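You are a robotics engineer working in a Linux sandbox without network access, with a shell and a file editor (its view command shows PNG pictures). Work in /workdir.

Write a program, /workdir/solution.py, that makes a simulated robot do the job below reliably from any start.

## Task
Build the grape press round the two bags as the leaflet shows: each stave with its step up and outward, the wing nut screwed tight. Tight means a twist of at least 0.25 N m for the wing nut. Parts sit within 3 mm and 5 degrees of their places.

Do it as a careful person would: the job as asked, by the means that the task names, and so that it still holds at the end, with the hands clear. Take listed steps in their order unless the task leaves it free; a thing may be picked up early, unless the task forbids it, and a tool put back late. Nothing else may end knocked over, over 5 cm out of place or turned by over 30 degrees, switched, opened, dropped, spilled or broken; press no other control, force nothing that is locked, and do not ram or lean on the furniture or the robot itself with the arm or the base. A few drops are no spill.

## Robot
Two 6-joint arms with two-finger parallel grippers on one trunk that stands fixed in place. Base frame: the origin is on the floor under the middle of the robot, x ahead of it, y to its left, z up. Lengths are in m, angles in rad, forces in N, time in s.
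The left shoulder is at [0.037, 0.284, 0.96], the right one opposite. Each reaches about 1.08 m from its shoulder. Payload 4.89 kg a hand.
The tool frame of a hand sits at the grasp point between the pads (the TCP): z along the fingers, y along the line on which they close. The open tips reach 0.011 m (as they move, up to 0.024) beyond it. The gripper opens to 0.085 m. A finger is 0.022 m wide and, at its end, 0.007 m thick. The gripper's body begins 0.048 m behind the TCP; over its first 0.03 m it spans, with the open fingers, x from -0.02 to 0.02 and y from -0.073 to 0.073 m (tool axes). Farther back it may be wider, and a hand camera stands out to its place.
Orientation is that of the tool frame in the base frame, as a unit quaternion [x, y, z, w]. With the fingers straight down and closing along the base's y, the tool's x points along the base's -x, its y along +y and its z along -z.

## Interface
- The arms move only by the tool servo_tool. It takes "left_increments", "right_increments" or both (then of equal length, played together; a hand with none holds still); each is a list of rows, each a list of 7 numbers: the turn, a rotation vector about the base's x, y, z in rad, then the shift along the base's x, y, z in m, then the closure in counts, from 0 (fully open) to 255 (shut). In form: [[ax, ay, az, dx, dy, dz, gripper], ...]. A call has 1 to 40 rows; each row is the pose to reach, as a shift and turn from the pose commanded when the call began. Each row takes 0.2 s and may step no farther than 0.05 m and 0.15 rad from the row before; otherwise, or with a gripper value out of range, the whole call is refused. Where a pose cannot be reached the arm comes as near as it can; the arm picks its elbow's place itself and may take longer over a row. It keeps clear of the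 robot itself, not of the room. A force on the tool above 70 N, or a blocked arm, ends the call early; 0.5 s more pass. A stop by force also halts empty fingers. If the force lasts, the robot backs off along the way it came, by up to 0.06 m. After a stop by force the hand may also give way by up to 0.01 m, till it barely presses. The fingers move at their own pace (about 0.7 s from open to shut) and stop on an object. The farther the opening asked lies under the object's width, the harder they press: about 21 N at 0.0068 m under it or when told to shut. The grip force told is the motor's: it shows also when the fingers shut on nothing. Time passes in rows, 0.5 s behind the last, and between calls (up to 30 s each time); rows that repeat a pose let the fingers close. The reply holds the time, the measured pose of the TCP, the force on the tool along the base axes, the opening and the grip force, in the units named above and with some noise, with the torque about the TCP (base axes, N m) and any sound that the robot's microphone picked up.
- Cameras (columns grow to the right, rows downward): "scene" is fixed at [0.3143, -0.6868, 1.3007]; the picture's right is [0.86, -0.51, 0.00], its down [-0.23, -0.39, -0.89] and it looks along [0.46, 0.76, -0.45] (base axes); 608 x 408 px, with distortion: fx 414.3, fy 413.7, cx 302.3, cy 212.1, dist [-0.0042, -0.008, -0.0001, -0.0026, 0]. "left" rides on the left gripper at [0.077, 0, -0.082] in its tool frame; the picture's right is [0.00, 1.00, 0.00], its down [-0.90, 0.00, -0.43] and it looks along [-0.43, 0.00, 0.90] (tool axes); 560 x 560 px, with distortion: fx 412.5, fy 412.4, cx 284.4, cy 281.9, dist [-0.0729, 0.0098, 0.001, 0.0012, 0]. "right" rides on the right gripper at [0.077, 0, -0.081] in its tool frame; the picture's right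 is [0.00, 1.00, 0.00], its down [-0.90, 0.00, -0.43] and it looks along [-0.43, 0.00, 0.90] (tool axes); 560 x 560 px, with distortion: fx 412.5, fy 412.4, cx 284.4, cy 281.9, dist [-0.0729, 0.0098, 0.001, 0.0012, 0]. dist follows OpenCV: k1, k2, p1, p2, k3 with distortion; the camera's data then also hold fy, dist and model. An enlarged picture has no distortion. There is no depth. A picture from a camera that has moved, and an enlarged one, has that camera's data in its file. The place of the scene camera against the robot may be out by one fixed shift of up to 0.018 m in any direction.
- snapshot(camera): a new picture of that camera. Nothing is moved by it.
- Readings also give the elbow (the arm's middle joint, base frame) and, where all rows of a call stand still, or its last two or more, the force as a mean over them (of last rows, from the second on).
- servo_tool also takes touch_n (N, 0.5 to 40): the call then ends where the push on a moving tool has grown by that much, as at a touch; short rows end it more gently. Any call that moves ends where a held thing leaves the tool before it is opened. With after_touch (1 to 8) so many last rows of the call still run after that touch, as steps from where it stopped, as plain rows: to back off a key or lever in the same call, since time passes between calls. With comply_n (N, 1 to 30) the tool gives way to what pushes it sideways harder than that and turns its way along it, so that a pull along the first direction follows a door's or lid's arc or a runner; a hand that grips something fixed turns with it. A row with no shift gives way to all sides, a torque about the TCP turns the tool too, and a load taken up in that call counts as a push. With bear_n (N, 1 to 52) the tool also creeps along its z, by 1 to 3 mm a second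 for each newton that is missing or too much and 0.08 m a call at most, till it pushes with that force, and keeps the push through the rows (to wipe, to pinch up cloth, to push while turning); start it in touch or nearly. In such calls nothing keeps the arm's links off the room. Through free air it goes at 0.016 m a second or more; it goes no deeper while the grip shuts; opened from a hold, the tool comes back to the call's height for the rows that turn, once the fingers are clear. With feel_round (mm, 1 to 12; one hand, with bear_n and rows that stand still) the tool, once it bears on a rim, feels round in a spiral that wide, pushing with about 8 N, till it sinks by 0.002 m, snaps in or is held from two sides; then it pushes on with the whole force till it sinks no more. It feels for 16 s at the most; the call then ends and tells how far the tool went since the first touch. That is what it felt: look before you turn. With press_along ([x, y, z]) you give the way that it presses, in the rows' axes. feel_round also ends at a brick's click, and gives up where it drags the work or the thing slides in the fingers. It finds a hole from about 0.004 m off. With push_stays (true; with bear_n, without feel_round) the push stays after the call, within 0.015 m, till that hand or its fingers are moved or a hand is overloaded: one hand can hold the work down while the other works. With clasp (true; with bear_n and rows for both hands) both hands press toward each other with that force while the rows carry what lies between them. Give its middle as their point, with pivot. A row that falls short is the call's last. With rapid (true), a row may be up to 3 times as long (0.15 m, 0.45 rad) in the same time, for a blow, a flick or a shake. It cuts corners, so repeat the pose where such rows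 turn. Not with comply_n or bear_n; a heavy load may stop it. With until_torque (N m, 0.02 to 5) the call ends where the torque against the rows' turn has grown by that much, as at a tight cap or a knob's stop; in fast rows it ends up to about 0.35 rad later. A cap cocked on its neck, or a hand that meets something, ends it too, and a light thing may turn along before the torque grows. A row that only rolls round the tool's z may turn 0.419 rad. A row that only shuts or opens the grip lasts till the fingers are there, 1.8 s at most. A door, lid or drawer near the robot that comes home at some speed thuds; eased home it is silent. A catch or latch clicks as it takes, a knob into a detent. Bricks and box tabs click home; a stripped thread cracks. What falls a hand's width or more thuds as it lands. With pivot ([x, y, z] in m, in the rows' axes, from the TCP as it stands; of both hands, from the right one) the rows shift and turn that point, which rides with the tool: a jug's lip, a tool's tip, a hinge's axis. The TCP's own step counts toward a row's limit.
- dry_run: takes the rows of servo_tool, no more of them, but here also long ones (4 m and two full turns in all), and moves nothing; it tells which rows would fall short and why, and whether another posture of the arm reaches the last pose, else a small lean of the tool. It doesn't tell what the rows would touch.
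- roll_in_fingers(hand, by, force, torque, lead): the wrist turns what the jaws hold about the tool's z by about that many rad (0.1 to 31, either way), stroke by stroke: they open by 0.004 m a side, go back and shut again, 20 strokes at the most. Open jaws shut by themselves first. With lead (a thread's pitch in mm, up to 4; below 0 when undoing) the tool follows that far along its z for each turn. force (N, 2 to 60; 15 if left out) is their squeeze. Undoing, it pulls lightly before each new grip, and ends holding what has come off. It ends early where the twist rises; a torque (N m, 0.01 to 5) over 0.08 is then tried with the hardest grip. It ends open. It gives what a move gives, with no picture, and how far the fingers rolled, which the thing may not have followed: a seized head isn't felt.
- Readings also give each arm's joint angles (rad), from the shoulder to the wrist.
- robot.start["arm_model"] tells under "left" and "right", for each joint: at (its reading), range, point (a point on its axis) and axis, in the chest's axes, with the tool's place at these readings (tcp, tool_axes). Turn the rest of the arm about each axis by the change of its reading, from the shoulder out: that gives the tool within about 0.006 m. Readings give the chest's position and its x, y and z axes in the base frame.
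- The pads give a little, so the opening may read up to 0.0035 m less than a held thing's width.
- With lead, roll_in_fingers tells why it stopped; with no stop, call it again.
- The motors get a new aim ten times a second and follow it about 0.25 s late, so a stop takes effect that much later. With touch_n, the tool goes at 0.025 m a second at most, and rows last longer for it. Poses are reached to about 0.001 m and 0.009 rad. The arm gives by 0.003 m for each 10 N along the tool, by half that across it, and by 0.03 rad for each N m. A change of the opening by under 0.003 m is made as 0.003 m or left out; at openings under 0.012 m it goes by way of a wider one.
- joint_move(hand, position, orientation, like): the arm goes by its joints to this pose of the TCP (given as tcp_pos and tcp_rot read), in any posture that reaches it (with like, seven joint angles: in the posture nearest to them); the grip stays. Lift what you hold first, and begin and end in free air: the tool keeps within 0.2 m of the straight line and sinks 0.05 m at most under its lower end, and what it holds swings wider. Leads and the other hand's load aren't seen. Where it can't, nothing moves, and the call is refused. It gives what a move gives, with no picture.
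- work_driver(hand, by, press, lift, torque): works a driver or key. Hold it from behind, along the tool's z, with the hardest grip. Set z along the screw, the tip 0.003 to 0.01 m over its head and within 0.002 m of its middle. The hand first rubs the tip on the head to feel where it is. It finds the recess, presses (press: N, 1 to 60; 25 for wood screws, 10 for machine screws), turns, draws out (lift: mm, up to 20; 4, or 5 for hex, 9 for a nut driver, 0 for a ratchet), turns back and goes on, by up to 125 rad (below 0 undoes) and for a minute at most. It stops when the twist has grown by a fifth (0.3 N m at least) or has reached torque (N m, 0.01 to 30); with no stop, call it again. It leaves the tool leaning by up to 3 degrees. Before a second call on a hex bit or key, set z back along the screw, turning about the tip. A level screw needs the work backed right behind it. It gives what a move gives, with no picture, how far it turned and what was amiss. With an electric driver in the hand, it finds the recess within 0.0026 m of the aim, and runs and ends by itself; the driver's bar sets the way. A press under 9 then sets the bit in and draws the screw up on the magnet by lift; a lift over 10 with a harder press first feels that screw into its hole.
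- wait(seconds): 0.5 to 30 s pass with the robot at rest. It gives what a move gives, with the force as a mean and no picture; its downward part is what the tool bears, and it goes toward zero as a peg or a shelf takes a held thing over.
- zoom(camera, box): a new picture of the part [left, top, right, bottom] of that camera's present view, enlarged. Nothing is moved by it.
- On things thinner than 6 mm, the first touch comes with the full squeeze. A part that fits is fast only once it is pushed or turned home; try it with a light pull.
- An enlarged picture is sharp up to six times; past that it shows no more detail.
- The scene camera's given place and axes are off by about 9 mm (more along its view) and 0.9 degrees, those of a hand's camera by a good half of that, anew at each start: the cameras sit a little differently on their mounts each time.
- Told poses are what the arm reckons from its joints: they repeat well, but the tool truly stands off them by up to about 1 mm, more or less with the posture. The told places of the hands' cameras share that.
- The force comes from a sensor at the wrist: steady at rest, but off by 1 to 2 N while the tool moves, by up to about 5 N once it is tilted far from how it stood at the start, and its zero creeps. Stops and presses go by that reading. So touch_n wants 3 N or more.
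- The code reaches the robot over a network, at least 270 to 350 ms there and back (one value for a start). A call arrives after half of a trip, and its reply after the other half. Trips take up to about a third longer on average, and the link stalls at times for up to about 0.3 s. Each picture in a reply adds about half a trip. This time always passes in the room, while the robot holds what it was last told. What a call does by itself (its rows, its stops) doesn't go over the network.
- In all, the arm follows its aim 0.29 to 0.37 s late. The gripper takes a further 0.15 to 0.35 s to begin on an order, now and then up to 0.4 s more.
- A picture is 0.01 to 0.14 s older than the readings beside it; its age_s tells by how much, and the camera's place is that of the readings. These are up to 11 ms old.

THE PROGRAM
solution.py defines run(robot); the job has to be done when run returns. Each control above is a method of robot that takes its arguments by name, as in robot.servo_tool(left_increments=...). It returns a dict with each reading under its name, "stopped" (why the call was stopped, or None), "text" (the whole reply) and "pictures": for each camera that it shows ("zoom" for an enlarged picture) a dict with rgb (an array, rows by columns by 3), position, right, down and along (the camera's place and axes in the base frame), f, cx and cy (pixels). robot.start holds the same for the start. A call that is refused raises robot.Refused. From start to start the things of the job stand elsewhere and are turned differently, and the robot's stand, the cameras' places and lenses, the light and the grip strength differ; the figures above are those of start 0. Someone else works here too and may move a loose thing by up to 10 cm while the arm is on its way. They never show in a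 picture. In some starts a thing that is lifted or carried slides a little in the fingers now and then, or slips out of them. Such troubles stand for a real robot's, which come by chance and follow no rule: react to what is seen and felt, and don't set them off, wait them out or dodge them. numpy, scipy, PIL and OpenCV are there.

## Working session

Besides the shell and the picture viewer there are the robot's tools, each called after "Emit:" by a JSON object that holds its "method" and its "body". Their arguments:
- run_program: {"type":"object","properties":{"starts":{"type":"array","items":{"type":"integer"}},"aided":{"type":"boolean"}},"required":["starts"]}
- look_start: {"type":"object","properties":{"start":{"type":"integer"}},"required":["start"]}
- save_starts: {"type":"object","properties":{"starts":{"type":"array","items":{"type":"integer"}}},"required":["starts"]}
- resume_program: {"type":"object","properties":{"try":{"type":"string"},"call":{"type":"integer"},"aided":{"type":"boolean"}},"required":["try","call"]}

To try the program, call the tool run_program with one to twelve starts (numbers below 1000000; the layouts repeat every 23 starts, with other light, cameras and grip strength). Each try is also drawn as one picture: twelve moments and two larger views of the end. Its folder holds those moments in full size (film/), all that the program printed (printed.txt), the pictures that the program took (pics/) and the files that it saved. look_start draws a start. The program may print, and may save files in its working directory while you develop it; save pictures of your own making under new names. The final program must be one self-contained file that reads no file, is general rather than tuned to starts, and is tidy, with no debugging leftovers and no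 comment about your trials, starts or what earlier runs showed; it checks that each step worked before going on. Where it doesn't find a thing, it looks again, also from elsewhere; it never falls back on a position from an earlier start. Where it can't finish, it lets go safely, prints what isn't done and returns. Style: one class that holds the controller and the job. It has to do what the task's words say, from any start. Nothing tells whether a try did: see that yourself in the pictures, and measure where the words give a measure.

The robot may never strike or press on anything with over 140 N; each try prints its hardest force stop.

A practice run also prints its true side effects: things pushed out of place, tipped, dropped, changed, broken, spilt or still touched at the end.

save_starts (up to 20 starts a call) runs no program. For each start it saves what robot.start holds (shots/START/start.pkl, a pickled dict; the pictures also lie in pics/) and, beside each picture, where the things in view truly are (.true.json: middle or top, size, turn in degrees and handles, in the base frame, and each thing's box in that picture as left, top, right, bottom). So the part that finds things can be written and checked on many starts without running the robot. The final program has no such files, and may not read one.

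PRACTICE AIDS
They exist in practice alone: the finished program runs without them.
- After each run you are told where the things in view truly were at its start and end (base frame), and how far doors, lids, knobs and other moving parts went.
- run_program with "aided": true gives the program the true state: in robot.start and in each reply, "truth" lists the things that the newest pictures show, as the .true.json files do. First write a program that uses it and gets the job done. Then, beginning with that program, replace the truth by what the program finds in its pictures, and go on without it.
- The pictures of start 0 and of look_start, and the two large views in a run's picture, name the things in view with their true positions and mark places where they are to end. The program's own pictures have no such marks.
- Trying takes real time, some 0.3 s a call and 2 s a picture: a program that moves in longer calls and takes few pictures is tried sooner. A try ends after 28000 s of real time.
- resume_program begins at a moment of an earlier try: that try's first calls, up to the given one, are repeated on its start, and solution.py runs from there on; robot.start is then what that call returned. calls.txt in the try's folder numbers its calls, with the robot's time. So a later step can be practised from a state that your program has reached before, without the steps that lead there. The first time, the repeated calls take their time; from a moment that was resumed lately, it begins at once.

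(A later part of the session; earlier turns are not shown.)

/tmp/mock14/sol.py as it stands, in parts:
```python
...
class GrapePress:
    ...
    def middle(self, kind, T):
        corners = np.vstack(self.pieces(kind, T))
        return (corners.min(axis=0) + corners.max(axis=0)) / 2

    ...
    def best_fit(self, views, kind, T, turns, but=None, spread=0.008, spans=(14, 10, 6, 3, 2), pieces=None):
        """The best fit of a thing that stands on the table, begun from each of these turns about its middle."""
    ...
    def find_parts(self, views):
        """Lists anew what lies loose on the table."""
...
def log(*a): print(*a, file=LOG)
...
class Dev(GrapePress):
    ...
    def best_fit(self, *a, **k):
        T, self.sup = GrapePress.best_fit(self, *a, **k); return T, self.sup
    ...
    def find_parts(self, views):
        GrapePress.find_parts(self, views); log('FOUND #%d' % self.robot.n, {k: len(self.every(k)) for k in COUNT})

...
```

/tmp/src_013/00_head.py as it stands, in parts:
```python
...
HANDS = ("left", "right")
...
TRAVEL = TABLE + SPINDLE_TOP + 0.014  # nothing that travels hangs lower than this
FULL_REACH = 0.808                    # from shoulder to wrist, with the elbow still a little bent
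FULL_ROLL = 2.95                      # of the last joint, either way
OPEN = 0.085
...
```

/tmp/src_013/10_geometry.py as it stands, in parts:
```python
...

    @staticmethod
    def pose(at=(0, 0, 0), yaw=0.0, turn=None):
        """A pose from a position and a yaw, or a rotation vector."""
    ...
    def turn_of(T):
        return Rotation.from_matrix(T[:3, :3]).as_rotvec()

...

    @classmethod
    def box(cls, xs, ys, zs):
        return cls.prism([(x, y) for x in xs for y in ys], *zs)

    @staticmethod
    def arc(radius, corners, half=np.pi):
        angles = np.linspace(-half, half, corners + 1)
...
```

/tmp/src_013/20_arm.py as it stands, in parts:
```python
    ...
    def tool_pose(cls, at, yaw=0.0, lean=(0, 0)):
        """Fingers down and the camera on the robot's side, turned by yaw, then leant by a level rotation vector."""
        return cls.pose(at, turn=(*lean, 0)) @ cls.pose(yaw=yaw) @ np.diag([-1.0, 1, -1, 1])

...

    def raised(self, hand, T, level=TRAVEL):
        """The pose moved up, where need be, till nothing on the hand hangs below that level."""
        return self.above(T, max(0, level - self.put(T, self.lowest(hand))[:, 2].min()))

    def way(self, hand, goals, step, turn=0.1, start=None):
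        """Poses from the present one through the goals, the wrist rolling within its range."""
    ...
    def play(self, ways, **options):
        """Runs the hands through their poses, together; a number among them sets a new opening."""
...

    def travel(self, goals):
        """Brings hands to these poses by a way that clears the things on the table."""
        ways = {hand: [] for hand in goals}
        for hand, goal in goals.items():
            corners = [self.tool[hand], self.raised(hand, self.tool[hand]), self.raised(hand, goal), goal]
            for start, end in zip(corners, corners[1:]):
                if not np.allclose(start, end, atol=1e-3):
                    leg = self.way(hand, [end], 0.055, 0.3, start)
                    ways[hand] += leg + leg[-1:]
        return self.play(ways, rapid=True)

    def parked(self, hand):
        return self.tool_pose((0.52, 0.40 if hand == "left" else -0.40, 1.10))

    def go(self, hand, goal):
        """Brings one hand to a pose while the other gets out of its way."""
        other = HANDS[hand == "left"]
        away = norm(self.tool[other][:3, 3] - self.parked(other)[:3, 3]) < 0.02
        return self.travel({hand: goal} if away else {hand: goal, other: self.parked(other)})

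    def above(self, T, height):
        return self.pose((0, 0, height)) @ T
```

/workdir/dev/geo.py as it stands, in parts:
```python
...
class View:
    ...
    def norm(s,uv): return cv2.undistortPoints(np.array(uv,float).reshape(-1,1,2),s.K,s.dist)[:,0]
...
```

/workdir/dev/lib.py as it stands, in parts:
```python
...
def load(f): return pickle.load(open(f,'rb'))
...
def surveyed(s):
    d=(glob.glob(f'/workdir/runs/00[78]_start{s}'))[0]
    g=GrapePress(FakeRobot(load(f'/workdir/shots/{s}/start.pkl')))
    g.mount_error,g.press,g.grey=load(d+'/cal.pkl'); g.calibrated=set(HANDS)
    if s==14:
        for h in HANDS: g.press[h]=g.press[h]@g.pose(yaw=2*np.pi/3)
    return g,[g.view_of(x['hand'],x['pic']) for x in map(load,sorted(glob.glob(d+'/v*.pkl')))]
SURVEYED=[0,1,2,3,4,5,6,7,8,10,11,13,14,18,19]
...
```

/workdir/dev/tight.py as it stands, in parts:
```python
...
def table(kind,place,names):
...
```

```bash
cd /workdir; cat dev/mock.py dev/lib.py dev/show.py dev/sm.py dev/f.sh dev/det.py dev/top.py; ls runs | tail -30; df -h . | tail -1
```

```text
# A stand-in robot without physics, for finding code errors and collisions offline.
from lib import *
import lib,copy,time
G=GrapePress; P=G.pose; put=G.put
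RGB={'press':(150,55,45),'nut':(150,55,45),'bag':(120,75,105),'hoop':(30,30,30),'stave':(190,145,85),'board':(170,115,60),'block':(110,75,50),'rack':(95,65,42),'hand':(25,25,25)}
class Refused(Exception): pass
class Mock:
    Refused=Refused
    def __init__(m,s,events=None):
        g,vs=surveyed(s); g.find_parts(vs[2:]); m.g=g; m.t=0; m.n=0; m.events=events or (lambda m,h:None); m.warned=set()
        m.press=g.press['left']; m.things=[Record(kind=t.kind,pose=t.pose) for t in g.things]
        st=load(f'/workdir/shots/{s}/start.pkl'); m.pic={h:{k:v for k,v in st['pictures'][h].items() if k!='rgb'} for h in HANDS}
        m.tool={h:P(st[h+'_tcp_pos'],turn=Rotation.from_quat(st[h+'_tcp_rot']).as_rotvec()) for h in HANDS}
        m.w={h:0.085 for h in HANDS}; m.held={h:None for h in HANDS}; m.tq={h:0 for h in HANDS}; m.rng=np.random.default_rng(s)
        m.start=dict(st); m.start.update(m.reply(None)); m.start['pictures']={h:m.render(h) for h in HANDS}; m.cloud={}
    def reply(m,stop):
        r=dict(time_s=m.t,stopped=stop,text=stop or '')
        for h in HANDS:
            r.update({h+'_tcp_pos':list(m.tool[h][:3,3]),h+'_tcp_rot':list(Rotation.from_matrix(m.tool[h][:3,:3]).as_quat()),h+'_width':m.w[h],h+'_wrist_force':[0,0,0],h+'_wrist_torque':[0,0,m.tq[h]],h+'_grip_force':0})
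        return r
    def all(m,but=None):
        out=[('press',p) for p in m.g.pieces('press',m.press)]
        return out+[(t.kind,p) for t in m.things if t is not but for p in m.g.pieces(t.kind,t.pose)]
    def render(m,h):
        C=m.tool[h]@m.g.mount[h]; pic=dict(m.pic[h]); pic.update(position=list(C[:3,3]),right=list(C[:3,0]),down=list(C[:3,1]),along=list(C[:3,2]),dist=[0]*5)
        f=np.array([pic['f'],pic.get('fy',pic['f'])]); c=np.array([pic['cx'],pic['cy']])
        u,v=np.meshgrid(np.arange(560),np.arange(560)); D=(np.dstack([(u-c[0])/f[0],(v-c[1])/f[1],np.ones((560,560))])@C[:3,:3].T).astype(np.float32)
        im=np.full((560,560,3),125,np.float32); Z=np.full((560,560),9,np.float32); eye=C[:3,3]
        items=m.all()+[('hand',put(m.tool[h],p)) for p in G.hand_shape(m.w[h])[:8]]
        R=inv(m.press); rim,tan=G.socket_rims()
        for kind,p in items:
            L=(p-eye)@C[:3,:3]
            if L[:,2].min()<0.005: continue
            px=L[:,:2]/L[:,2:]*f+c; a=np.clip(px.min(0).astype(int),0,560); b=np.clip(px.max(0).astype(int)+2,0,560)
            if (b<=a).any(): continue
            E=np.unique(np.round(ConvexHull(p).equations,6),axis=0); S=np.s_[a[1]:b[1],a[0]:b[0]]
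            sl=D[S]@E[:,:3].T.astype(np.float32); t=(-(E[:,3]+E[:,:3]@eye)).astype(np.float32)/np.where(sl==0,1e-9,sl)
            en=np.where(sl<0,t,-1); k=en.argmax(-1); t0=en.max(-1); hit=(t0<np.where(sl>0,t,9).min(-1))&(t0<Z[S])&(t0>0)
            col=np.array(RGB[kind])*(0.72+0.28*E[k[hit],:3]@[0.3,0.25,0.92])[:,None]
            if kind=='press':
                q=put(R,eye+D[S][hit]*t0[hit][:,None]); an=(np.arctan2(q[:,1],q[:,0])+np.pi/12)%(np.pi/6)-np.pi/12; r=np.hypot(q[:,0],q[:,1])*np.cos(an)
                col[(r<0.0526)&(q[:,2]<0.054)]*=0.75; col[(r<0.0075)&(q[:,2]>0.1)]=170
            Z[S][hit]=t0[hit]; im[S][hit]=col
        pic['rgb']=np.clip(cv2.GaussianBlur(im,(0,0),0.8)+m.rng.normal(0,1.5,im.shape),0,255).astype(np.uint8); return pic
    def snapshot(m,camera):
        m.n+=1; m.t+=0.4; r=m.reply(None); r['pictures']={camera:m.render(camera)} if camera in HANDS else {}; return r
    def wait(m,seconds): m.n+=1; m.t+=seconds; return m.reply(None)
    def floor(m,t):
        c=m.g.middle(t.kind,t.pose); r=norm(c[:2]-m.press[:2,3])
        if r<0.07 and t.pose[2,2]>0.9: return dict(bag=FLOOR,stave=FLOOR,hoop=STEP_TOP,board=BAG_TOP,block=BATTEN_TOP,nut=getattr(t,'z',THREAD_TOP))[t.kind]
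        if t.kind=='stave' and any(norm(s[:2,3]-c[:2])<0.005 for k in m.things if k.kind=='rack' for s in m.g.slots(k)): return RACK_FLOOR
        return 0
    def gap(m,t): return np.vstack(m.g.pieces(t.kind,t.pose))[:,2].min()-TABLE-m.floor(t)
    def grip(m,h,o):
        if o>m.w[h]+1e-4:
            if m.held[h]:
                t=m.held[h][0]; d=m.gap(t); t.pose=P((0,0,-d))@t.pose
                if d>0.004: print('MOCK let go of',t.kind,'%.0f mm up'%(d*1000))
            m.held[h]=None; m.w[h]=o; m.tq[h]=0
        elif not m.held[h] and o<m.w[h]:
            z=G.tip(m.w[h]); best=None
            for t in m.things:
                if t.kind=='rack' or norm(m.g.middle(t.kind,t.pose)-m.tool[h][:3,3])>0.12: continue
                if t.kind not in m.cloud: m.cloud[t.kind]=np.vstack([G.surface(p,0.002) for p in m.g.shapes[t.kind]])
                q=put(inv(m.tool[h])@t.pose,m.cloud[t.kind]); q=q[(abs(q[:,0])<0.011)&(q[:,2]<z)&(q[:,2]>z-0.038)&(abs(q[:,1])<m.w[h]/2)]
                if len(q)>5 and (best is None or len(q)>len(best[1])): best=(t,q)
            if best and np.ptp(best[1][:,1])>o:
                t,q=best; m.w[h]=np.ptp(q[:,1])
                if not hasattr(t,'z'): t.pose=m.tool[h]@P((0,-(q[:,1].max()+q[:,1].min())/2,0))@inv(m.tool[h])@t.pose
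                m.held[h]=(t,inv(m.tool[h])@t.pose)
            else: m.w[h]=o
    def check(m,h):
        T=m.tool[h]; st,ro,_=m.g.posture(h,T)
        if st>FULL_REACH+0.012 or abs(ro)>2.99: m.warn('reach %s %.3f %.2f'%(h,st,ro),'reach')
        if T[2,3]>1.08: return
        key=round(m.w[h],3)
        if key not in m.cloud: m.cloud[key]=np.vstack([G.surface(p,0.005 if p[:,2].max()>-0.08 else 0.02) for p in G.hand_shape(key)])
        t=m.held[h] and m.held[h][0]; sets=[('hand',put(T,m.cloud[key]))]
        if t: sets.append((t.kind,put(t.pose,m.cloud[t.kind][::7])))
        for name,q in sets:
            if q[:,2].min()<TABLE-0.0025: m.warn(name+' in table','table')
            q=q[q[:,2]<TABLE+0.21]
            for kind,p in m.all(t) if len(q) else []:
                if name!='hand' and (kind=='rack' and name=='stave' or kind=='press' and norm(m.g.middle(t.kind,t.pose)[:2]-m.press[:2,3])<0.07): continue
                z=q[(q>p.min(0)).all(1)&(q<p.max(0)).all(1)]
                if len(z):
                    E=ConvexHull(p).equations; d=(z@E[:,:3].T+E[:,3]).max(1).min()
                    if d<-0.0012: m.warn('%s hits %s %.1f mm'%(name,kind,-d*1000),name+kind)
    def warn(m,text,key):
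        if (m.n,key) not in m.warned: m.warned.add((m.n,key)); print('MOCK #%d'%m.n,text)
    def servo_tool(m,left_increments=None,right_increments=None,touch_n=None,rapid=False,bear_n=None,until_torque=None,**k):
        m.n+=1; m.t+=0.9; rows={h:np.array(r,float) for h,r in (('left',left_increments),('right',right_increments)) if r is not None}
        assert rows and len({len(r) for r in rows.values()})==1 and all(1<=len(r)<=40 for r in rows.values())
        assert until_torque is None or 0.02<=until_torque<=5
        for r in rows.values():
            d=np.diff(np.vstack([np.zeros(7),r]),axis=0)
            assert norm(d[:,:3],axis=1).max()<=(0.45 if rapid else 0.15) and norm(d[:,3:6],axis=1).max()<=(0.15 if rapid else 0.05) and 0<=r[:,6].min() and r[:,6].max()<=255
        S={h:m.tool[h].copy() for h in rows}; sink=0
        for i in range(len(next(iter(rows.values())))):
            dt=0.2
            for h,r in rows.items():
                T=P(turn=r[i,:3])@S[h]; T[:3,3]=S[h][:3,3]+r[i,3:6]-(0,0,sink); old=m.tool[h]; m.tool[h]=T
                if touch_n: dt=max(dt,norm((T-old)[:3,3])/0.025)
                w=m.w[h]; m.grip(h,0.085*(1-r[i,6]/255)); dt+=0.7*(abs(w-m.w[h])>0.002 and np.allclose(T,old))
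                if m.held[h]:
                    t,seat=m.held[h]; yaw=G.yaw_of(T@seat@inv(t.pose)); t.pose=T@seat
                    if t.kind=='nut' and bear_n:
                        dz=-yaw/2/np.pi*0.002; t.z=getattr(t,'z',THREAD_TOP)-dz; sink+=dz
                        if t.z<BLOCK_TOP: m.tq[h]=0.4; m.t+=dt; return m.reply('stopped in row %d: the torque has grown'%i)
                    elif m.gap(t)<-1e-4 and T[2,3]<old[2,3]:
                        up=P((0,0,-m.gap(t))); t.pose=up@t.pose; m.tool[h]=up@T
                        if not touch_n: m.warn('unguarded touch','touch')
                        return m.reply('stopped in row %d: the force on the tool changed by as much as was asked'%i)
                out=m.events(m,h)
                if out: return m.reply(out)
                if not np.allclose(T,old): m.check(h)
            m.t+=dt
        return m.reply(None)
def go(s,tail='t_job.py',events=None):
    os.makedirs(f'/tmp/mock{s}',exist_ok=True); os.chdir(f'/tmp/mock{s}'); os.system('rm -f *.pkl')
    ns={}; src=''.join(open(f).read() for f in sorted(glob.glob('/workdir/src/[0-8]*.py')))+open('/workdir/dev/hooks.py').read()+open('/workdir/dev/'+tail).read()
    open('sol.py','w').write(src); exec(compile(src,'sol.py','exec'),ns); m=Mock(s,events); t0=time.time(); ns['run'](m)
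    print('start',s,'sim %.0f s'%m.t,'calls',m.n,'real %.0f s'%(time.time()-t0),'in press',sum(norm(m.g.middle(t.kind,t.pose)[:2]-m.press[:2,3])<0.07 for t in m.things))
    return m
if __name__=='__main__':
    for s in sys.argv[1:]: go(int(s))
import glob,pickle,numpy as np,cv2,sys,os
def source(): return ''.join(open(f).read() for f in sorted(glob.glob('/workdir/src/[0-9]*.py')))
ns={}; exec(compile(source(),'sol','exec'),ns); globals().update(ns)
np.set_printoptions(precision=4,suppress=True,linewidth=170)
def load(f): return pickle.load(open(f,'rb'))
def bare(start):
    g=GrapePress.__new__(GrapePress); g.shapes=g.part_shapes(); g.mount={}; g.mount_error={h:np.eye(4) for h in HANDS}; g.calibrated=set(); g.grey={}; g.width={h:0.085 for h in HANDS}
    for h in HANDS:
        T=g.pose(start[h+'_tcp_pos'],turn=Rotation.from_quat(start[h+'_tcp_rot']).as_rotvec()); g.mount[h]=inv(T)@g.told_camera(start['pictures'][h])
        g.balance([g.view_of(h,start['pictures'][h])])
    return g
def draw(g,v,items,scale=1,im=None):
    im=cv2.resize(np.clip(v.rgb,0,255).astype(np.uint8)[...,::-1],None,fx=scale,fy=scale,interpolation=cv2.INTER_CUBIC) if im is None else im
    for kind,T in items:
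        P,n=g.outline(v,g.shapes[kind] if isinstance(kind,str) else kind,T)
        for u in g.project(v,g.put(T,P)): cv2.circle(im,tuple(np.round(((u+0.5)*scale-0.5)*16).astype(int)),10,(0,255,0),-1,cv2.LINE_AA,4)
    return im
import json
def truth(s):
    th={}
    for c in ('scene','left','right'):
        for t in json.load(open(f'/workdir/shots/{s}/pics/000_{c}.true.json'))['things']: th[(t['name'],tuple(t['centre']))]=t
    out=[]
    for t in th.values():
        k=t['name'].split()[-1]; off={'bag':0.0295,'board':0.0312}.get(k,0)
        T=GrapePress.pose((*t['centre'][:2],t['foot_top_z'][0]),np.radians(t['yaw']+(-90 if k=='stave' else 90)))@GrapePress.pose((-off,0,0)); out.append((k,T))
    return out
class FakeRobot:
    def __init__(s,start): s.start=start
def surveyed(s):
    d=(glob.glob(f'/workdir/runs/00[78]_start{s}'))[0]
    g=GrapePress(FakeRobot(load(f'/workdir/shots/{s}/start.pkl')))
    g.mount_error,g.press,g.grey=load(d+'/cal.pkl'); g.calibrated=set(HANDS)
    if s==14:
        for h in HANDS: g.press[h]=g.press[h]@g.pose(yaw=2*np.pi/3)
    return g,[g.view_of(x['hand'],x['pic']) for x in map(load,sorted(glob.glob(d+'/v*.pkl')))]
SURVEYED=[0,1,2,3,4,5,6,7,8,10,11,13,14,18,19]
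def revive(f):
    d=load(f); g=GrapePress.__new__(GrapePress); g.shapes=g.part_shapes(); g.clouds={}
    g.mount_error,g.press,g.grey,g.things,g.held,g.opening,g.calibrated,g.mount=(d[k] for k in 'err press grey things held opening calibrated mount'.split())
    g.shoulder=d.get('shoulder') or {'left':np.array([0.037,0.284,0.96]),'right':np.array([0.037,-0.284,0.96])}
    g.width={h:d.get('width',0.085) for h in HANDS}; g.tool={}
    if 'pic' not in d: return g,None
    v=g.view_of(d['hand'],d['pic']); g.tool[d['hand']]=v.tool
    return g,v
def six(T): return 'd%s r%s' % (np.round(T[:3, 3] * 1000, 1), np.round(np.degrees(GrapePress.turn_of(T)), 1))
# show.py RUN_START n [n...] : the program's views side by side, with what it believes outlined
from lib import *
d='/workdir/runs/'+sys.argv[1].replace('_','_start'); ims=[]
for n in sys.argv[2:]:
    plain=n.endswith('p'); n=int(n.rstrip('p')); g,v=revive(d+'/v%03d.pkl'%n); held=g.held[v.hand]
    items=[(t.kind,t.pose) for t in g.things if not (held and t is held.part) and norm(t.pose[:2,3]-v.tool[:2,3])<0.3]
    if held: items.append((held.part.kind,v.tool@held.seat))
    im=draw(g,v,[] if plain else items); cv2.putText(im,str(n),(5,20),0,0.7,(255,255,255),2); ims.append(im)
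while len(ims)%2 and len(ims)>3: ims.append(ims[0]*0)
k=len(ims) if len(ims)<=3 else len(ims)//2
cv2.imwrite('/workdir/dev/v.png',np.vstack([np.hstack(ims[i:i+k]) for i in range(0,len(ims),k)]))
# sm.py RUN [all]: one line for each take that was out of the ordinary
import sys,glob,re,numpy as np
def nums(t): return np.array([float(x) for x in re.findall(r'-?\d+\.?\d*',t)])
for d in sorted(glob.glob(f'/workdir/runs/{sys.argv[1]}_start*'),key=lambda d:int(d.split('start')[1])):
    print('==',d.split('/')[-1])
    for blk in open(d+'/log.txt').read().split('TAKE ')[1:]:
        head=blk.split('\n')[0]; kind=head.split()[1]; out=[]; odd=False
        for l in blk.split('\n')[1:]:
            w=l.split()
            if not w: continue
            m=re.search(r'd\[(.*?)\] r\[(.*?)\]',l); D,R=(nums(m.group(1)),nums(m.group(2))) if m else (None,None)
            short=lambda:'d(%s) r(%s)'%(' '.join('%.0f'%x for x in D),' '.join('%.0f'%x for x in R))
            if w[0]=='took':
                if w[1]!='True' or float(w[-1])<0.6: odd=True; out.append('took %s %s %s'%(w[1],short(),w[-1]))
            elif w[0]=='held':
                s=float(w[-1]); b=abs(D).max()>1.8 or abs(R).max()>1.8 or s<0.6
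                odd|=b or any(o.startswith('held') for o in out); out.append('held%s %s'%(w[1][1:],(short()+' ')*bool(b)+w[-1]))
            elif w[0]=='seated':
                s=float(w[1]); b=abs(D).max()>1.8 or abs(R).max()>2.5 or s<0.6; odd|=b; out.append('seated %s'%((short()+' ')*bool(b)+w[1]))
            elif w[0]=='FOUND': odd=True; out.append('FOUND%s %s'%(w[1],''.join(re.findall(r': (\d+)',l))))
            elif w[0] in('TIGHT','NOTE'): odd=True; out.append(l.strip()[:70] if w[0]=='NOTE' else ' '.join(w[:3]))
            elif w[0][0]=='#':
                if 'left the tool' in l: odd=True; out.append('DROP'+w[0])
                elif re.search('thud|crack|click',l): odd=True; out.append(w[0]+re.search('thud|crack|click',l).group(0))
                elif 'stopped' in l and 'as was asked' not in l and 'amount asked' not in l: odd=True; out.append(w[0]+l[l.index('stopped'):][:60])
                elif 'as was asked' in l and 'miss' in l:
                    z=nums(re.search(r'miss \[(.*?)\]',l).group(1))[2]
                    if z>4.5: odd=True; out.append('touch%s+%.0f'%(w[0],z))
        if odd or kind in sys.argv[2:]:
            h=re.sub(' +',' ',head); print(' ',re.sub(r' to d.*','',h).replace('. ',' ').replace('.]',']').replace('cost ','c').replace('lean ','L').replace('slant ','S').replace('bite ',''),'|',', '.join(out))
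f () 
{ 
    sed -e 's/stopped in row \([0-9]*\).*as was asked.*/TOUCH r\1/' -e "s/{'touch_n': \([0-9]*\)}/t\1/" -e "s/{'rapid': True}/R/" "$@" | cut -c1-190
}
from lib import *
import time
err={}
for s in SURVEYED:
    g,vs=surveyed(s); t0=time.time()
    g.find_parts(vs[2:]); t1=time.time()-t0
    line=[]
    for k,T in truth(s):
        c=g.every(k)
        if not c: line.append('no '+k); continue
        t=min(c,key=lambda t:norm(g.middle(k,t.pose)-g.middle(k,T))); D=inv(T)@t.pose; a=np.degrees(g.yaw_of(D))
        if k=='hoop': a=(a+90)%180-90
        e=np.r_[(inv(T)@np.r_[g.middle(k,t.pose),1]-inv(T)@np.r_[g.middle(k,T),1])[:2]*1000,a]
        if abs(e).max()>4: line.append('%s %s'%(k,np.round(e,1)))
        else: err.setdefault(k,[]).append(e)
    print(s,'%.1fs'%t1,{k:len(g.every(k)) for k in COUNT if len(g.every(k))!=COUNT[k]},line)
for k,e in err.items(): print(k,len(e),np.mean(e,0),np.std(e,0))
from lib import *
def top(g,extra=(),scale=700):
    im=np.full((int(0.6*scale),int(1.45*scale),3),235,np.uint8)
    px=lambda p:np.c_[(0.78-p[:,1])*scale,(1.17-p[:,0])*scale].astype(np.float32)
    C=dict(press=(60,60,190),bag=(140,70,120),hoop=(20,20,20),nut=(40,40,220),stave=(90,160,210),board=(60,120,180),block=(50,80,120),rack=(40,60,90))
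    for k,T in [('press',g.press['left'])]+[(t.kind,t.pose) for t in g.things]:
        for p in g.pieces(k,T): h=cv2.convexHull(px(p)).astype(np.int32); cv2.fillConvexPoly(im,h,C[k]); cv2.polylines(im,[h],True,(0,0,0))
    for p in extra: cv2.polylines(im,[cv2.convexHull(px(p)).astype(np.int32)],True,(0,160,0))
    return im
if __name__=='__main__':
    ims=[]
    for s in sys.argv[1:]:
        g,vs=surveyed(int(s)); g.find_parts(vs[2:]); im=top(g); cv2.putText(im,s,(5,25),0,0.8,(0,0,0),2); ims.append(im)
    cv2.imwrite('/workdir/dev/v.png',np.vstack(ims))
009_start2
010_start11
010_start2
010_start3
010_start4
011_start4
012_start0
012_start1
012_start10
012_start14
012_start19
012_start2
012_start3
012_start4
012_start5
012_start6
012_start7
012_start8
013_start0
013_start1
013_start10
013_start12
013_start14
013_start2
013_start3
013_start4
013_start5
013_start6
013_start8
013_start9
/dev/vda        252G  5.7G   76G   7% /
```

```bash
cd /workdir; . dev/f.sh; for s in 1 3; do tail -n 14 runs/013_start$s/log.txt | cut -c1-330; echo; done; tail -12 runs/013_start1/calls.txt | cut -c1-250; ls runs/013_start1 | grep -v pkl; cat runs/013_start1/printed.txt | head
```

```text
  #333 801.5s l {'bear_n': 3, 'until_torque': 0.35} z191.1 miss [-0.2 -0.  -0.9] [-0.2  0.  -0.2] F [-0.4  0.8  3.4] T [-7.  3.  6.] w28.7 
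  #334 808.1s l {'bear_n': 3, 'until_torque': 0.29} z190.7 miss [-0.2 -0.2 -0.4] [-0.  -0.1  0.1] F [0.2 0.8 3.6] T [-10.  -2.   6.] w28.7 
  #335 810.3s l  z190.6  F [ 0.6  0.9 -0.9] T [-14.   7.   2.] w72.3 
  #336 813.6s l {'rapid': True} z189.2 miss [ 0.   0.4 -1.1] [-0.   0.  -0.1] F [ 0.2  1.  -1.1] T [-17.  -1.   2.] w72.3 
  #338 816.4s l  z191.0 miss [0.1 0.1 0.1] [-0.1 -0.   0.3] F [ 0.2 -1.2 -0.7] T [-18.  -9.   3.] w28.7 
  nut True d[ -0.3   0.2 160. ] r[-0.  -0.  95.9] roll 0.41
  #339 823.9s l {'bear_n': 3, 'until_torque': 0.35} z188.8 miss [-0.6  0.1 -2.2] [ 0.1 -0.2 27.8] F [1.  1.1 0.1] T [ -4.  11. -26.] w28.4 stopped in row 27 (left hand): the torque grew by the amount asked; the commanded pose is now the measured one
TIGHT False -0.11 gles: [-0.251, -0.12, 0.0, 1.794, 1.681, 1.571, -0.253]
right_elbow: [0.0121, -0.4011, 1.382]
chest position: [-0.0001, -0.0001, 0.9598]
chest axes: [[1.0, 0.0, 0.0], [0.0, 1.0, 0.0], [0.0, 0.0, 1.0]]
  #341 828.4s l  z233.7 miss [-0.1 -0.1 -0.1] [-0.  -0.   0.5] F [-0.2  0.9 -1. ] T [-14.  -4.   0.] w72.9 
  press v342 d[-0.1 -0.  -0. ] r[-0.  0.  0.]
  seated 0.45 d[-0.1 -0.1 -0.1] r[-0.1  0.1 -0.2]

  #306 712.1s l {'bear_n': 3, 'until_torque': 0.3} z191.4 miss [ 0.2  0.8 -0.5] [ 0.1 -0.1  0.3] F [0.  6.2 3.5] T [7. 2. 2.] w28.8 
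  #307 714.5s l  z191.5  F [-0.2  0.  -0.3] T [ 2. -3. -2.] w72.8 
  #308 717.6s l {'rapid': True} z189.8 miss [-0.6 -2.4 -1.4] [ 0.1 -0.5 -0.4] F [ 0.3 -0.6 -0.2] T [10.  5.  2.] w72.8 
  #310 720.0s l  z191.2 miss [ 0.2  0.5 -0. ] [0.1 0.2 0.2] F [ 0.1  1.3 -0.4] T [ 6. 13. -2.] w28.8 
  nut True d[ -0.2   0.2 160.4] r[  0.   -0.  -75.6] roll 0.43
  #311 728.0s l {'bear_n': 3, 'until_torque': 0.35} z190.8 miss [-0.1  0.1 -0.4] [-0.1  0.1  0.2] F [-0.4 -0.6  4.1] T [15. 11.  4.] w28.8 
  #312 735.1s l {'bear_n': 3, 'until_torque': 0.31} z189.9 miss [-0.2 -0.  -0.9] [-0.  -0.1  5.2] F [ 0.1 -0.1  1.1] T [ -2.  -4. -38.] w28.0 stopped in row 28 (left hand): the torque grew by the amount asked; the commanded pose is now the measured one
TIGHT False -0.27 t angles: [-0.253, -0.117, 0.0, 1.791, 1.672, 1.571, -0.255]
right_elbow: [0.014, -0.4011, 1.3819]
chest position: [0.0, 0.0001, 0.9601]
chest axes: [[1.0, 0.0, 0.0], [0.0, 1.0, 0.0], [0.0, 0.0, 1.0]]
  #314 739.4s l  z235.4 miss [0.1 0.  0.5] [-0.  -0.   0.4] F [ 0.4 -0.1 -0.2] T [ 2.  6. -1.] w72.8 
  press v315 d[-0.2  0.   0. ] r[-0.  0. -0.]
  seated 0.59 d[0.2 0.6 0.1] r[-0.2 -0.1  1.6]

332 793.4 s servo_tool
333 801.5 s servo_tool
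334 808.1 s servo_tool
335 810.3 s servo_tool
336 813.6 s servo_tool
337 814.0 s snapshot
338 816.4 s servo_tool
339 823.9 s servo_tool
340 825.4 s wait
341 828.4 s servo_tool
342 828.7 s snapshot
343 829.4 s snapshot
calls.txt
film
film.png
log.txt
pics
printed.txt
solution.py
tight False -0.11
failed nut 0
```

```bash
cd /workdir; python3 - <<'E'
import glob,re,numpy as np
def nums(t): return np.array([float(x) for x in re.findall(r'-?\d+\.?\d*',t)])
for d in sorted(glob.glob('runs/01[23]_start*')):
    last=''
    for l in open(d+'/log.txt'):
        if l.startswith('TAKE'): last=' '.join(l.split()[2:7])
        m=re.search(r'miss \[(.*?)\] \[(.*?)\]',l)
        if m and 'rapid' in l and (abs(nums(m.group(1))).max()>6 or abs(nums(m.group(2))).max()>3):
            print(d[5:],last,'|',re.sub(' +',' ',l.strip())[:175].replace("{'rapid': True}",''))
E
python3 - <<'E'
import glob,pickle,numpy as np
print(np.round([pickle.load(open(f,'rb'))['pictures']['scene']['position'] for f in sorted(glob.glob('/workdir/shots/*/start.pkl'))],2).tolist())
E
grep -c "TAKE.*stave" runs/013_start*/log.txt | tr '\n' ' '
```

```text
012_start6 bag [ 962. -110.] right | #36 69.0s r  z261.2 miss [158.4 -75.4 -1. ] [ 1.6 -10.2 23.7] F [-0.2 -0.6 0.4] T [10. -4. 0.] w4.9 stopped in row 5 (right hand): the held thing left the tool;
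013_start0 stave [773. 397.] left cost | #116 253.2s l  z305.2 miss [-43.4 177.8 -0.6] [ 0.4 0.1 24.8] F [0.1 0.1 0.6] T [-2. 2. -1.] w0.0 stopped in row 5 (left hand): the held thing left the tool; th
013_start1 board [ 777. -422.] right | #222 510.0s r  z225.4 miss [ 3.4 -452. -1.9] [ 0.2 -0.3 -79.7] F [-0.8 0.8 0.2] T [-12. -11. 1.] w8.3 stopped in row 5 (right hand): the held thing left the too
013_start12 bag [ 830. -457.] right | #36 71.4s r  z263.8 miss [ 99.6 -492.3 0.5] [ 1.4 1.5 -120.8] F [-0.9 -0.6 1. ] T [ 8. -13. -1.] w0.0 stopped in row 6 (right hand): the held thing left the too
013_start14 bag [ 759. -110.] left | #31 71.3s l  z229.7 miss [-16.1 39.4 109.4] [-1.9 0.5 6.2] F [0. 0.4 0.6] T [-4. 0. -1.] w52.4 left hand out of reach, approached as far as the arm can: row 11 
013_start14 bag [ 759. -110.] left | #31 71.3s r  z313.9 miss [ 98.9 173.6 -46.1] [ 4.9 -1.4 29.8] F [0.5 0. 0.1] T [0. 9. 1.] w44.4 left hand out of reach, approached as far as the arm can: row 11
013_start14 bag [ 759. -110.] left | #35 80.3s l  z223.7 miss [ -7.2 -319. -166.3] [ 16.1 -5.4 -85.5] F [0.2 0.3 0.4] T [-3. 3. -1.] w85.2 right hand out of reach, approached as far as the arm can:
013_start14 bag [ 759. -110.] left | #35 80.3s r  z316.2 miss [-106.3 -111.8 -73.8] [ 4.5 -1. 28.4] F [ 0.2 -0.5 -0.7] T [8. 3. 1.] w85.2 right hand out of reach, approached as far as the arm can: 
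013_start14 bag [ 760. -110.] left | #46 109.8s l  z224.5 miss [ -40.8 -374.1 -165.5] [ 16.4 -5.2 -87.7] F [ 0.4 0. -0.1] T [2. 3. 0.] w85.2 right hand out of reach, approached as far as the arm ca
013_start14 bag [ 760. -110.] left | #46 109.8s r  z372.8 miss [-145.7 -192.4 -17.2] [-0.2 -0. 0.1] F [-0.3 0. 0.3] T [ 1. -3. 1.] w85.2 right hand out of reach, approached as far as the arm can: r
013_start14 bag [ 762. -108.] left | #57 139.1s l  z223.9 miss [ 40.4 -293.8 -166.1] [ 15.9 -5.1 -87.7] F [ 0.4 0. -0.3] T [ 4. 3. -1.] w84.8 right hand out of reach, approached as far as the arm c
013_start14 bag [ 762. -108.] left | #57 139.1s r  z377.7 miss [ -71.2 -105. -12.3] [ 0.1 0.1 -0.2] F [ 0.3 -0.3 0.3] T [3. 5. 2.] w85.2 right hand out of reach, approached as far as the arm can: r
013_start14 bag [ 763. -108.] left | #79 197.1s l  z224.4 miss [ -37.8 -373.3 -165.6] [ 16. -5.2 -87.1] F [ 0.3 0.2 -0.1] T [ 0. 1. -1.] w85.2 right hand out of reach, approached as far as the arm 
013_start14 bag [ 763. -108.] left | #79 197.1s r  z372.5 miss [-144.1 -190.5 -17.5] [ 0.3 0.1 -0.3] F [-0.4 -0.8 0.2] T [11. -6. 1.] w85.2 right hand out of reach, approached as far as the arm can
013_start2 bag [ 854. -389.] right | #24 42.7s r  z262.4 miss [ 68.6 -384.5 0.1] [ 0.1 0.1 60.8] F [-0.1 -0.2 -0.4] T [ 5. -1. -1.] w0.0 stopped in row 6 (right hand): the held thing left the tool;
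013_start2 nut [698. 296.] left cost | #270 596.8s l  z187.2 miss [-92.4 246.1 -44.9] [ 0.1 -0.1 27.8] F [-0.2 0.2 -0.7] T [-3. -4. -1.] w0.0 stopped in row 4 (left hand): the held thing left the too
013_start5 bag [701. -71.] right cost | #127 304.9s r  z340.6 miss [-124.1 -288.5 220.9] [ -2.5 6.2 -39. ] F [ 0.9 0.4 -0.1] T [-5. 13. -1.] w60.0 stopped in row 3 (left hand): the arm was blocked (ar
013_start5 bag [701. -71.] right cost | #127 304.9s l  z147.0 miss [ 134.9 -476.2 -213. ] [ 62.9 25.2 -121. ] F [0.9 0.8 2.9] T [-22. 30. -2.] w45.3 stopped in row 3 (left hand): the arm was blocked (
[[0.31, -0.69, 1.3], [0.34, 0.83, 1.2], [-0.09, 0.8, 1.32], [0.28, 0.69, 1.21], [-0.03, -0.97, 1.34], [0.28, 0.7, 1.36], [-0.16, 0.9, 1.41], [-0.17, 0.99, 1.3], [0.21, -0.73, 1.29], [0.16, 1.18, 1.33], [0.12, 0.65, 1.13], [0.02, -0.59, 1.13], [0.15, -0.56, 1.32], [0.14, -0.65, 1.15], [0.61, -0.81, 1.26], [-0.05, 1.5, 1.62], [0.2, 0.7, 1.13], [0.64, -0.83, 1.35], [0.31, 0.8, 1.24], [0.27, -0.63, 1.31]]
runs/013_start0/log.txt:14 runs/013_start1/log.txt:12 runs/013_start10/log.txt:12 runs/013_start12/log.txt:12 runs/013_start14/log.txt:0 runs/013_start2/log.txt:12 runs/013_start3/log.txt:12 runs/013_start4/log.txt:12 runs/013_start5/log.txt:12 runs/013_start6/log.txt:12 runs/013_start8/log.txt:12 runs/013_start9/log.txt:12 
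```

```bash
cd /workdir; grep -h "left the tool" runs/01[23]_start*/log.txt | sed -e 's/miss.*F/F/' -e 's/stopped in row/row/' | cut -c1-200; grep -B3 "left the tool" runs/01[23]_start*/log.txt | grep -v "left the tool" | sed -e 's/miss.*w/w/' -e 's/runs.//' -e 's/.log.txt//' | cut -c1-110
```

```text
  #43 83.0s l  z98.8 F [ 0.4  1.  -0.6] T [-11.   4.  -4.] w0.0 row 4 (left hand): the held thing left the tool; the commanded pose is now the measured one
  #36 69.0s r {'rapid': True} z261.2 F [-0.2 -0.6  0.4] T [10. -4.  0.] w4.9 row 5 (right hand): the held thing left the tool; the commanded pose is now the measured one
  #116 253.2s l {'rapid': True} z305.2 F [0.1 0.1 0.6] T [-2.  2. -1.] w0.0 row 5 (left hand): the held thing left the tool; the commanded pose is now the measured one
  #222 510.0s r {'rapid': True} z225.4 F [-0.8  0.8  0.2] T [-12. -11.   1.] w8.3 row 5 (right hand): the held thing left the tool; the commanded pose is now the measured one
  #36 71.4s r {'rapid': True} z263.8 F [-0.9 -0.6  1. ] T [  8. -13.  -1.] w0.0 row 6 (right hand): the held thing left the tool; the commanded pose is now the measured one
  #24 42.7s r {'rapid': True} z262.4 F [-0.1 -0.2 -0.4] T [ 5. -1. -1.] w0.0 row 6 (right hand): the held thing left the tool; the commanded pose is now the measured one heard: thud
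  #270 596.8s l {'rapid': True} z187.2 F [-0.2  0.2 -0.7] T [-3. -4. -1.] w0.0 row 4 (left hand): the held thing left the tool; the commanded pose is now the measured one
  #234 548.6s r  z74.6 F [ 0.2 -0.4 -0.5] T [6. 3. 2.] w0.0 row 4 (right hand): the held thing left the tool; the commanded pose is now the measured one
012_start2-  #39 75.0s r {'rapid': True} z359.1 w84.8 
012_start2-  #41 78.7s l {'touch_n': 6} z67.9 w59.1 
012_start2-  #42 81.0s l  z68.3  F [1.1 0.5 0.6] T [-7. 17. -2.] w41.7 
--
012_start6-  #34 65.5s r  z67.1  F [-0.1  0.2  1. ] T [ 5.  1. -1.] w41.4 
012_start6-  #35 67.2s r  z96.8 w41.0 
012_start6-  took True moved d[ 1.9 -0.3 -0. ] r[-0.   0.   1.5] support 0.68
--
013_start0-  #114 249.4s l  z116.8  F [0.5 0.1 0.8] T [-2.  8.  1.] w6.0 
013_start0-  #115 251.2s l  z147.1 w6.0 
013_start0-  took True moved d[-0.1  0.1  0. ] r[-0.   0.  -0.1] support 0.99
--
013_start1-  #220 506.3s r  z32.3  F [-0.3  0.5  0.7] T [-6. -3.  3.] w60.1 
013_start1-  #221 508.1s r  z62.2 w60.1 
013_start1-  took True moved d[-0.1 -0.3 -0. ] r[-0.  -0.  -0.1] support 0.95
--
013_start12-  #34 67.4s r  z68.0  F [-1.3 -0.6  0.9] T [  3. -13.  -4.] w40.1 
013_start12-  #35 69.1s r  z97.4 w40.1 
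013_start12-  took True moved d[-0.3  0.8 -0. ] r[0.  0.  0.5] support 0.96
--
013_start2-  #22 38.6s r  z67.3  F [-0.5  1.   0.1] T [-15.   1.   4.] w39.5 
013_start2-  #23 40.4s r  z97.3 w39.5 
013_start2-  took True moved d[0.1 0.4 0. ] r[-0.   0.   0.4] support 0.93
--
013_start2-  #268 593.6s l  z31.1  F [-0.3  1.   0.1] T [-10.  -7.   2.] w28.8 
013_start2-  #269 595.3s l  z60.4 w28.8 
013_start2-  took True moved d[ 0.2  0.2 -0. ] r[-0.   0.  -0.1] support 0.91
--
013_start4-  #231 542.8s r {'touch_n': 6} z39.6 w31.9 
013_start4-  #232 544.6s r  z39.4  F [ 0.2 -0.1  0.7] T [-2.  3.  4.] w11.9 
013_start4-  #233 546.8s r {'touch_n': 12} z44.1 w11.9 
```

```bash
cd /workdir; python3 - <<'E'
import re
def sub(f,a,b,n=1):
    s=open('src/'+f).read(); assert s.count(a)>=1,(f,a); open('src/'+f,'w').write(s.replace(a,b) if n==0 else s.replace(a,b,n))

# ---- arms
sub('20_arm.py','''    def raised(self, hand, T, level=TRAVEL):
        """The pose moved up, where need be, till nothing on the hand hangs below that level."""
        return''','''    def raised(self, hand, T, level=None):
        """The pose moved up, where need be, till nothing on the hand hangs below that level, or that of travel."""
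        if level is None:
            level = TRAVEL + (SAG if self.held[hand] and self.held[hand].part.kind != "stave" else 0)
        return''')
s=open('src/20_arm.py').read()
i=s.index('    def travel('); j=s.index('    def above(')
s=s[:i]+'''    def travel(self, goals):
        """Brings hands to these poses by a way that clears the things on the table. Tells whether they got there."""
        ways = {hand: [] for hand in goals}
        for hand, goal in goals.items():
            corners = [self.tool[hand], self.raised(hand, self.tool[hand]), self.raised(hand, goal), goal]
            for start, end in zip(corners, corners[1:]):
                if not np.allclose(start, end, atol=1e-3):
                    leg = self.way(hand, [end], 0.055, 0.3, start)
                    ways[hand] += leg + leg[-1:]
        self.play(ways, rapid=True)
        return all(self.near(self.tool[hand], way[-1], 0.01, 0.1) for hand, way in ways.items() if way)

    def park(self, hand):
        """Takes a hand out of the other's way."""
        aside = self.tool_pose((0.60, 0.55 if hand == "left" else -0.55, 1.10))
        return self.near(self.tool[hand], aside, 0.02, 0.2) or self.travel({hand: aside})

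    def go(self, hand, goal):
        """Brings one hand to a pose, once the other is out of its way."""
        return self.park(HANDS[hand == "left"]) and self.travel({hand: goal})

    def withdraw(self):
        """Opens and parks both hands, beginning with the one that is farther across."""
        self.opening = dict.fromkeys(HANDS, OPEN)
        for hand in sorted(HANDS, key=lambda hand: self.tool[hand][1, 3] / self.shoulder[hand][1]):
            self.park(hand)

'''+s[j:]
open('src/20_arm.py','w').write(s)
sub('10_geometry.py','''    @staticmethod
    def wrap(angle):''','''    @classmethod
    def near(cls, A, B, distance, angle):
        return norm(A[:3, 3] - B[:3, 3]) < distance and norm(cls.turn_of(inv(A) @ B)) < angle

    @staticmethod
    def wrap(angle):''')
sub('00_head.py','''FULL_REACH =''','''SAG = 0.025                           # by which a wide part may swing down in the fingers
FULL_REACH =''')
E
grep -n "parked\|self.go(\|self.travel(" src/*.py dev/*.py
```

```text
src/20_arm.py:123:        return self.near(self.tool[hand], aside, 0.02, 0.2) or self.travel({hand: aside})
src/20_arm.py:127:        return self.park(HANDS[hand == "left"]) and self.travel({hand: goal})
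src/40_finding.py:90:            self.travel({"left": self.tool_pose((0.73 + shift, left + shift, 1.13)),
src/40_finding.py:119:                self.go(hand, self.facing(press[:3, 3], side * yaw, height))
src/60_handling.py:37:        self.go(hand, self.raised(hand, part.pose @ hold.approach, max(top + 0.03, TABLE + 0.08)))
src/60_handling.py:98:        self.go(hand, self.raised(hand, goal(entry + 0.02)))
dev/t_job.py:12:    g.travel({h: g.parked(h) for h in HANDS})
```

```bash
cd /workdir/dev; cat > sup.py <<'E'
from lib import *
S={}
for s in SURVEYED:
    g,vs=surveyed(s); g.find_parts(vs[2:])
    for t in g.things:
        if t.kind=='stave': T,sup=g.best_fit(vs[2:6],t.kind,t.pose,(0,),t,0.001,(4,2,2))
        else: T,sup=g.best_fit(vs[2:6],t.kind,t.pose,(0,),t)
        S.setdefault(t.kind,[]).append((sup,norm(g.middle(t.kind,T)-g.middle(t.kind,t.pose))*1000))
for k,v in S.items(): v=np.array(v); print(k,len(v),np.round(np.sort(v[:,0])[:8],2),'med %.2f'%np.median(v[:,0]),'shift',np.round(np.sort(v[:,1])[-4:],1))
E
OMP_NUM_THREADS=1 python3 sup.py; rm -f v.png; python3 show.py 013_0 119p 122p 124p
```

```text
rack 30 [0.93 0.97 0.98 0.98 0.98 0.98 0.98 0.98] med 0.99 shift [0.8 1.  1.  1.5]
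stave 180 [0.64 0.8  0.8  0.82 0.83 0.85 0.86 0.86] med 0.97 shift [0.6 0.7 0.9 1.1]
board 30 [0.93 0.94 0.96 0.96 0.97 0.97 0.97 0.98] med 0.99 shift [0.6 0.7 0.7 1. ]
block 15 [0.9  0.94 0.95 0.98 0.98 0.98 0.98 0.99] med 0.99 shift [0.3 0.4 0.9 1.1]
bag 30 [0.83 0.86 0.87 0.87 0.88 0.88 0.89 0.89] med 0.92 shift [0.9 1.  1.1 1.3]
hoop 15 [0.95 0.95 0.95 0.95 0.95 0.96 0.96 0.97] med 0.97 shift [0.5 0.7 0.7 1.5]
nut 15 [0.95 0.95 0.95 0.97 0.97 0.97 0.98 0.98] med 0.98 shift [0.4 0.5 0.6 0.6]Traceback (most recent call last):
  File "/workdir/dev/show.py", line 5, in <module>
    plain=n.endswith('p'); n=int(n.rstrip('p')); g,v=revive(d+'/v%03d.pkl'%n); held=g.held[v.hand]
                                                     ~~~~~~^^^^^^^^^^^^^^^^^^
  File "/workdir/dev/lib.py", line 39, in revive
    d=load(f); g=GrapePress.__new__(GrapePress); g.shapes=g.part_shapes(); g.clouds={}
  File "/workdir/dev/lib.py", line 5, in load
    def load(f): return pickle.load(open(f,'rb'))
                                    ~~~~^^^^^^^^
FileNotFoundError: [Errno 2] No such file or directory: '/workdir/runs/013_start0/v124.pkl'
```

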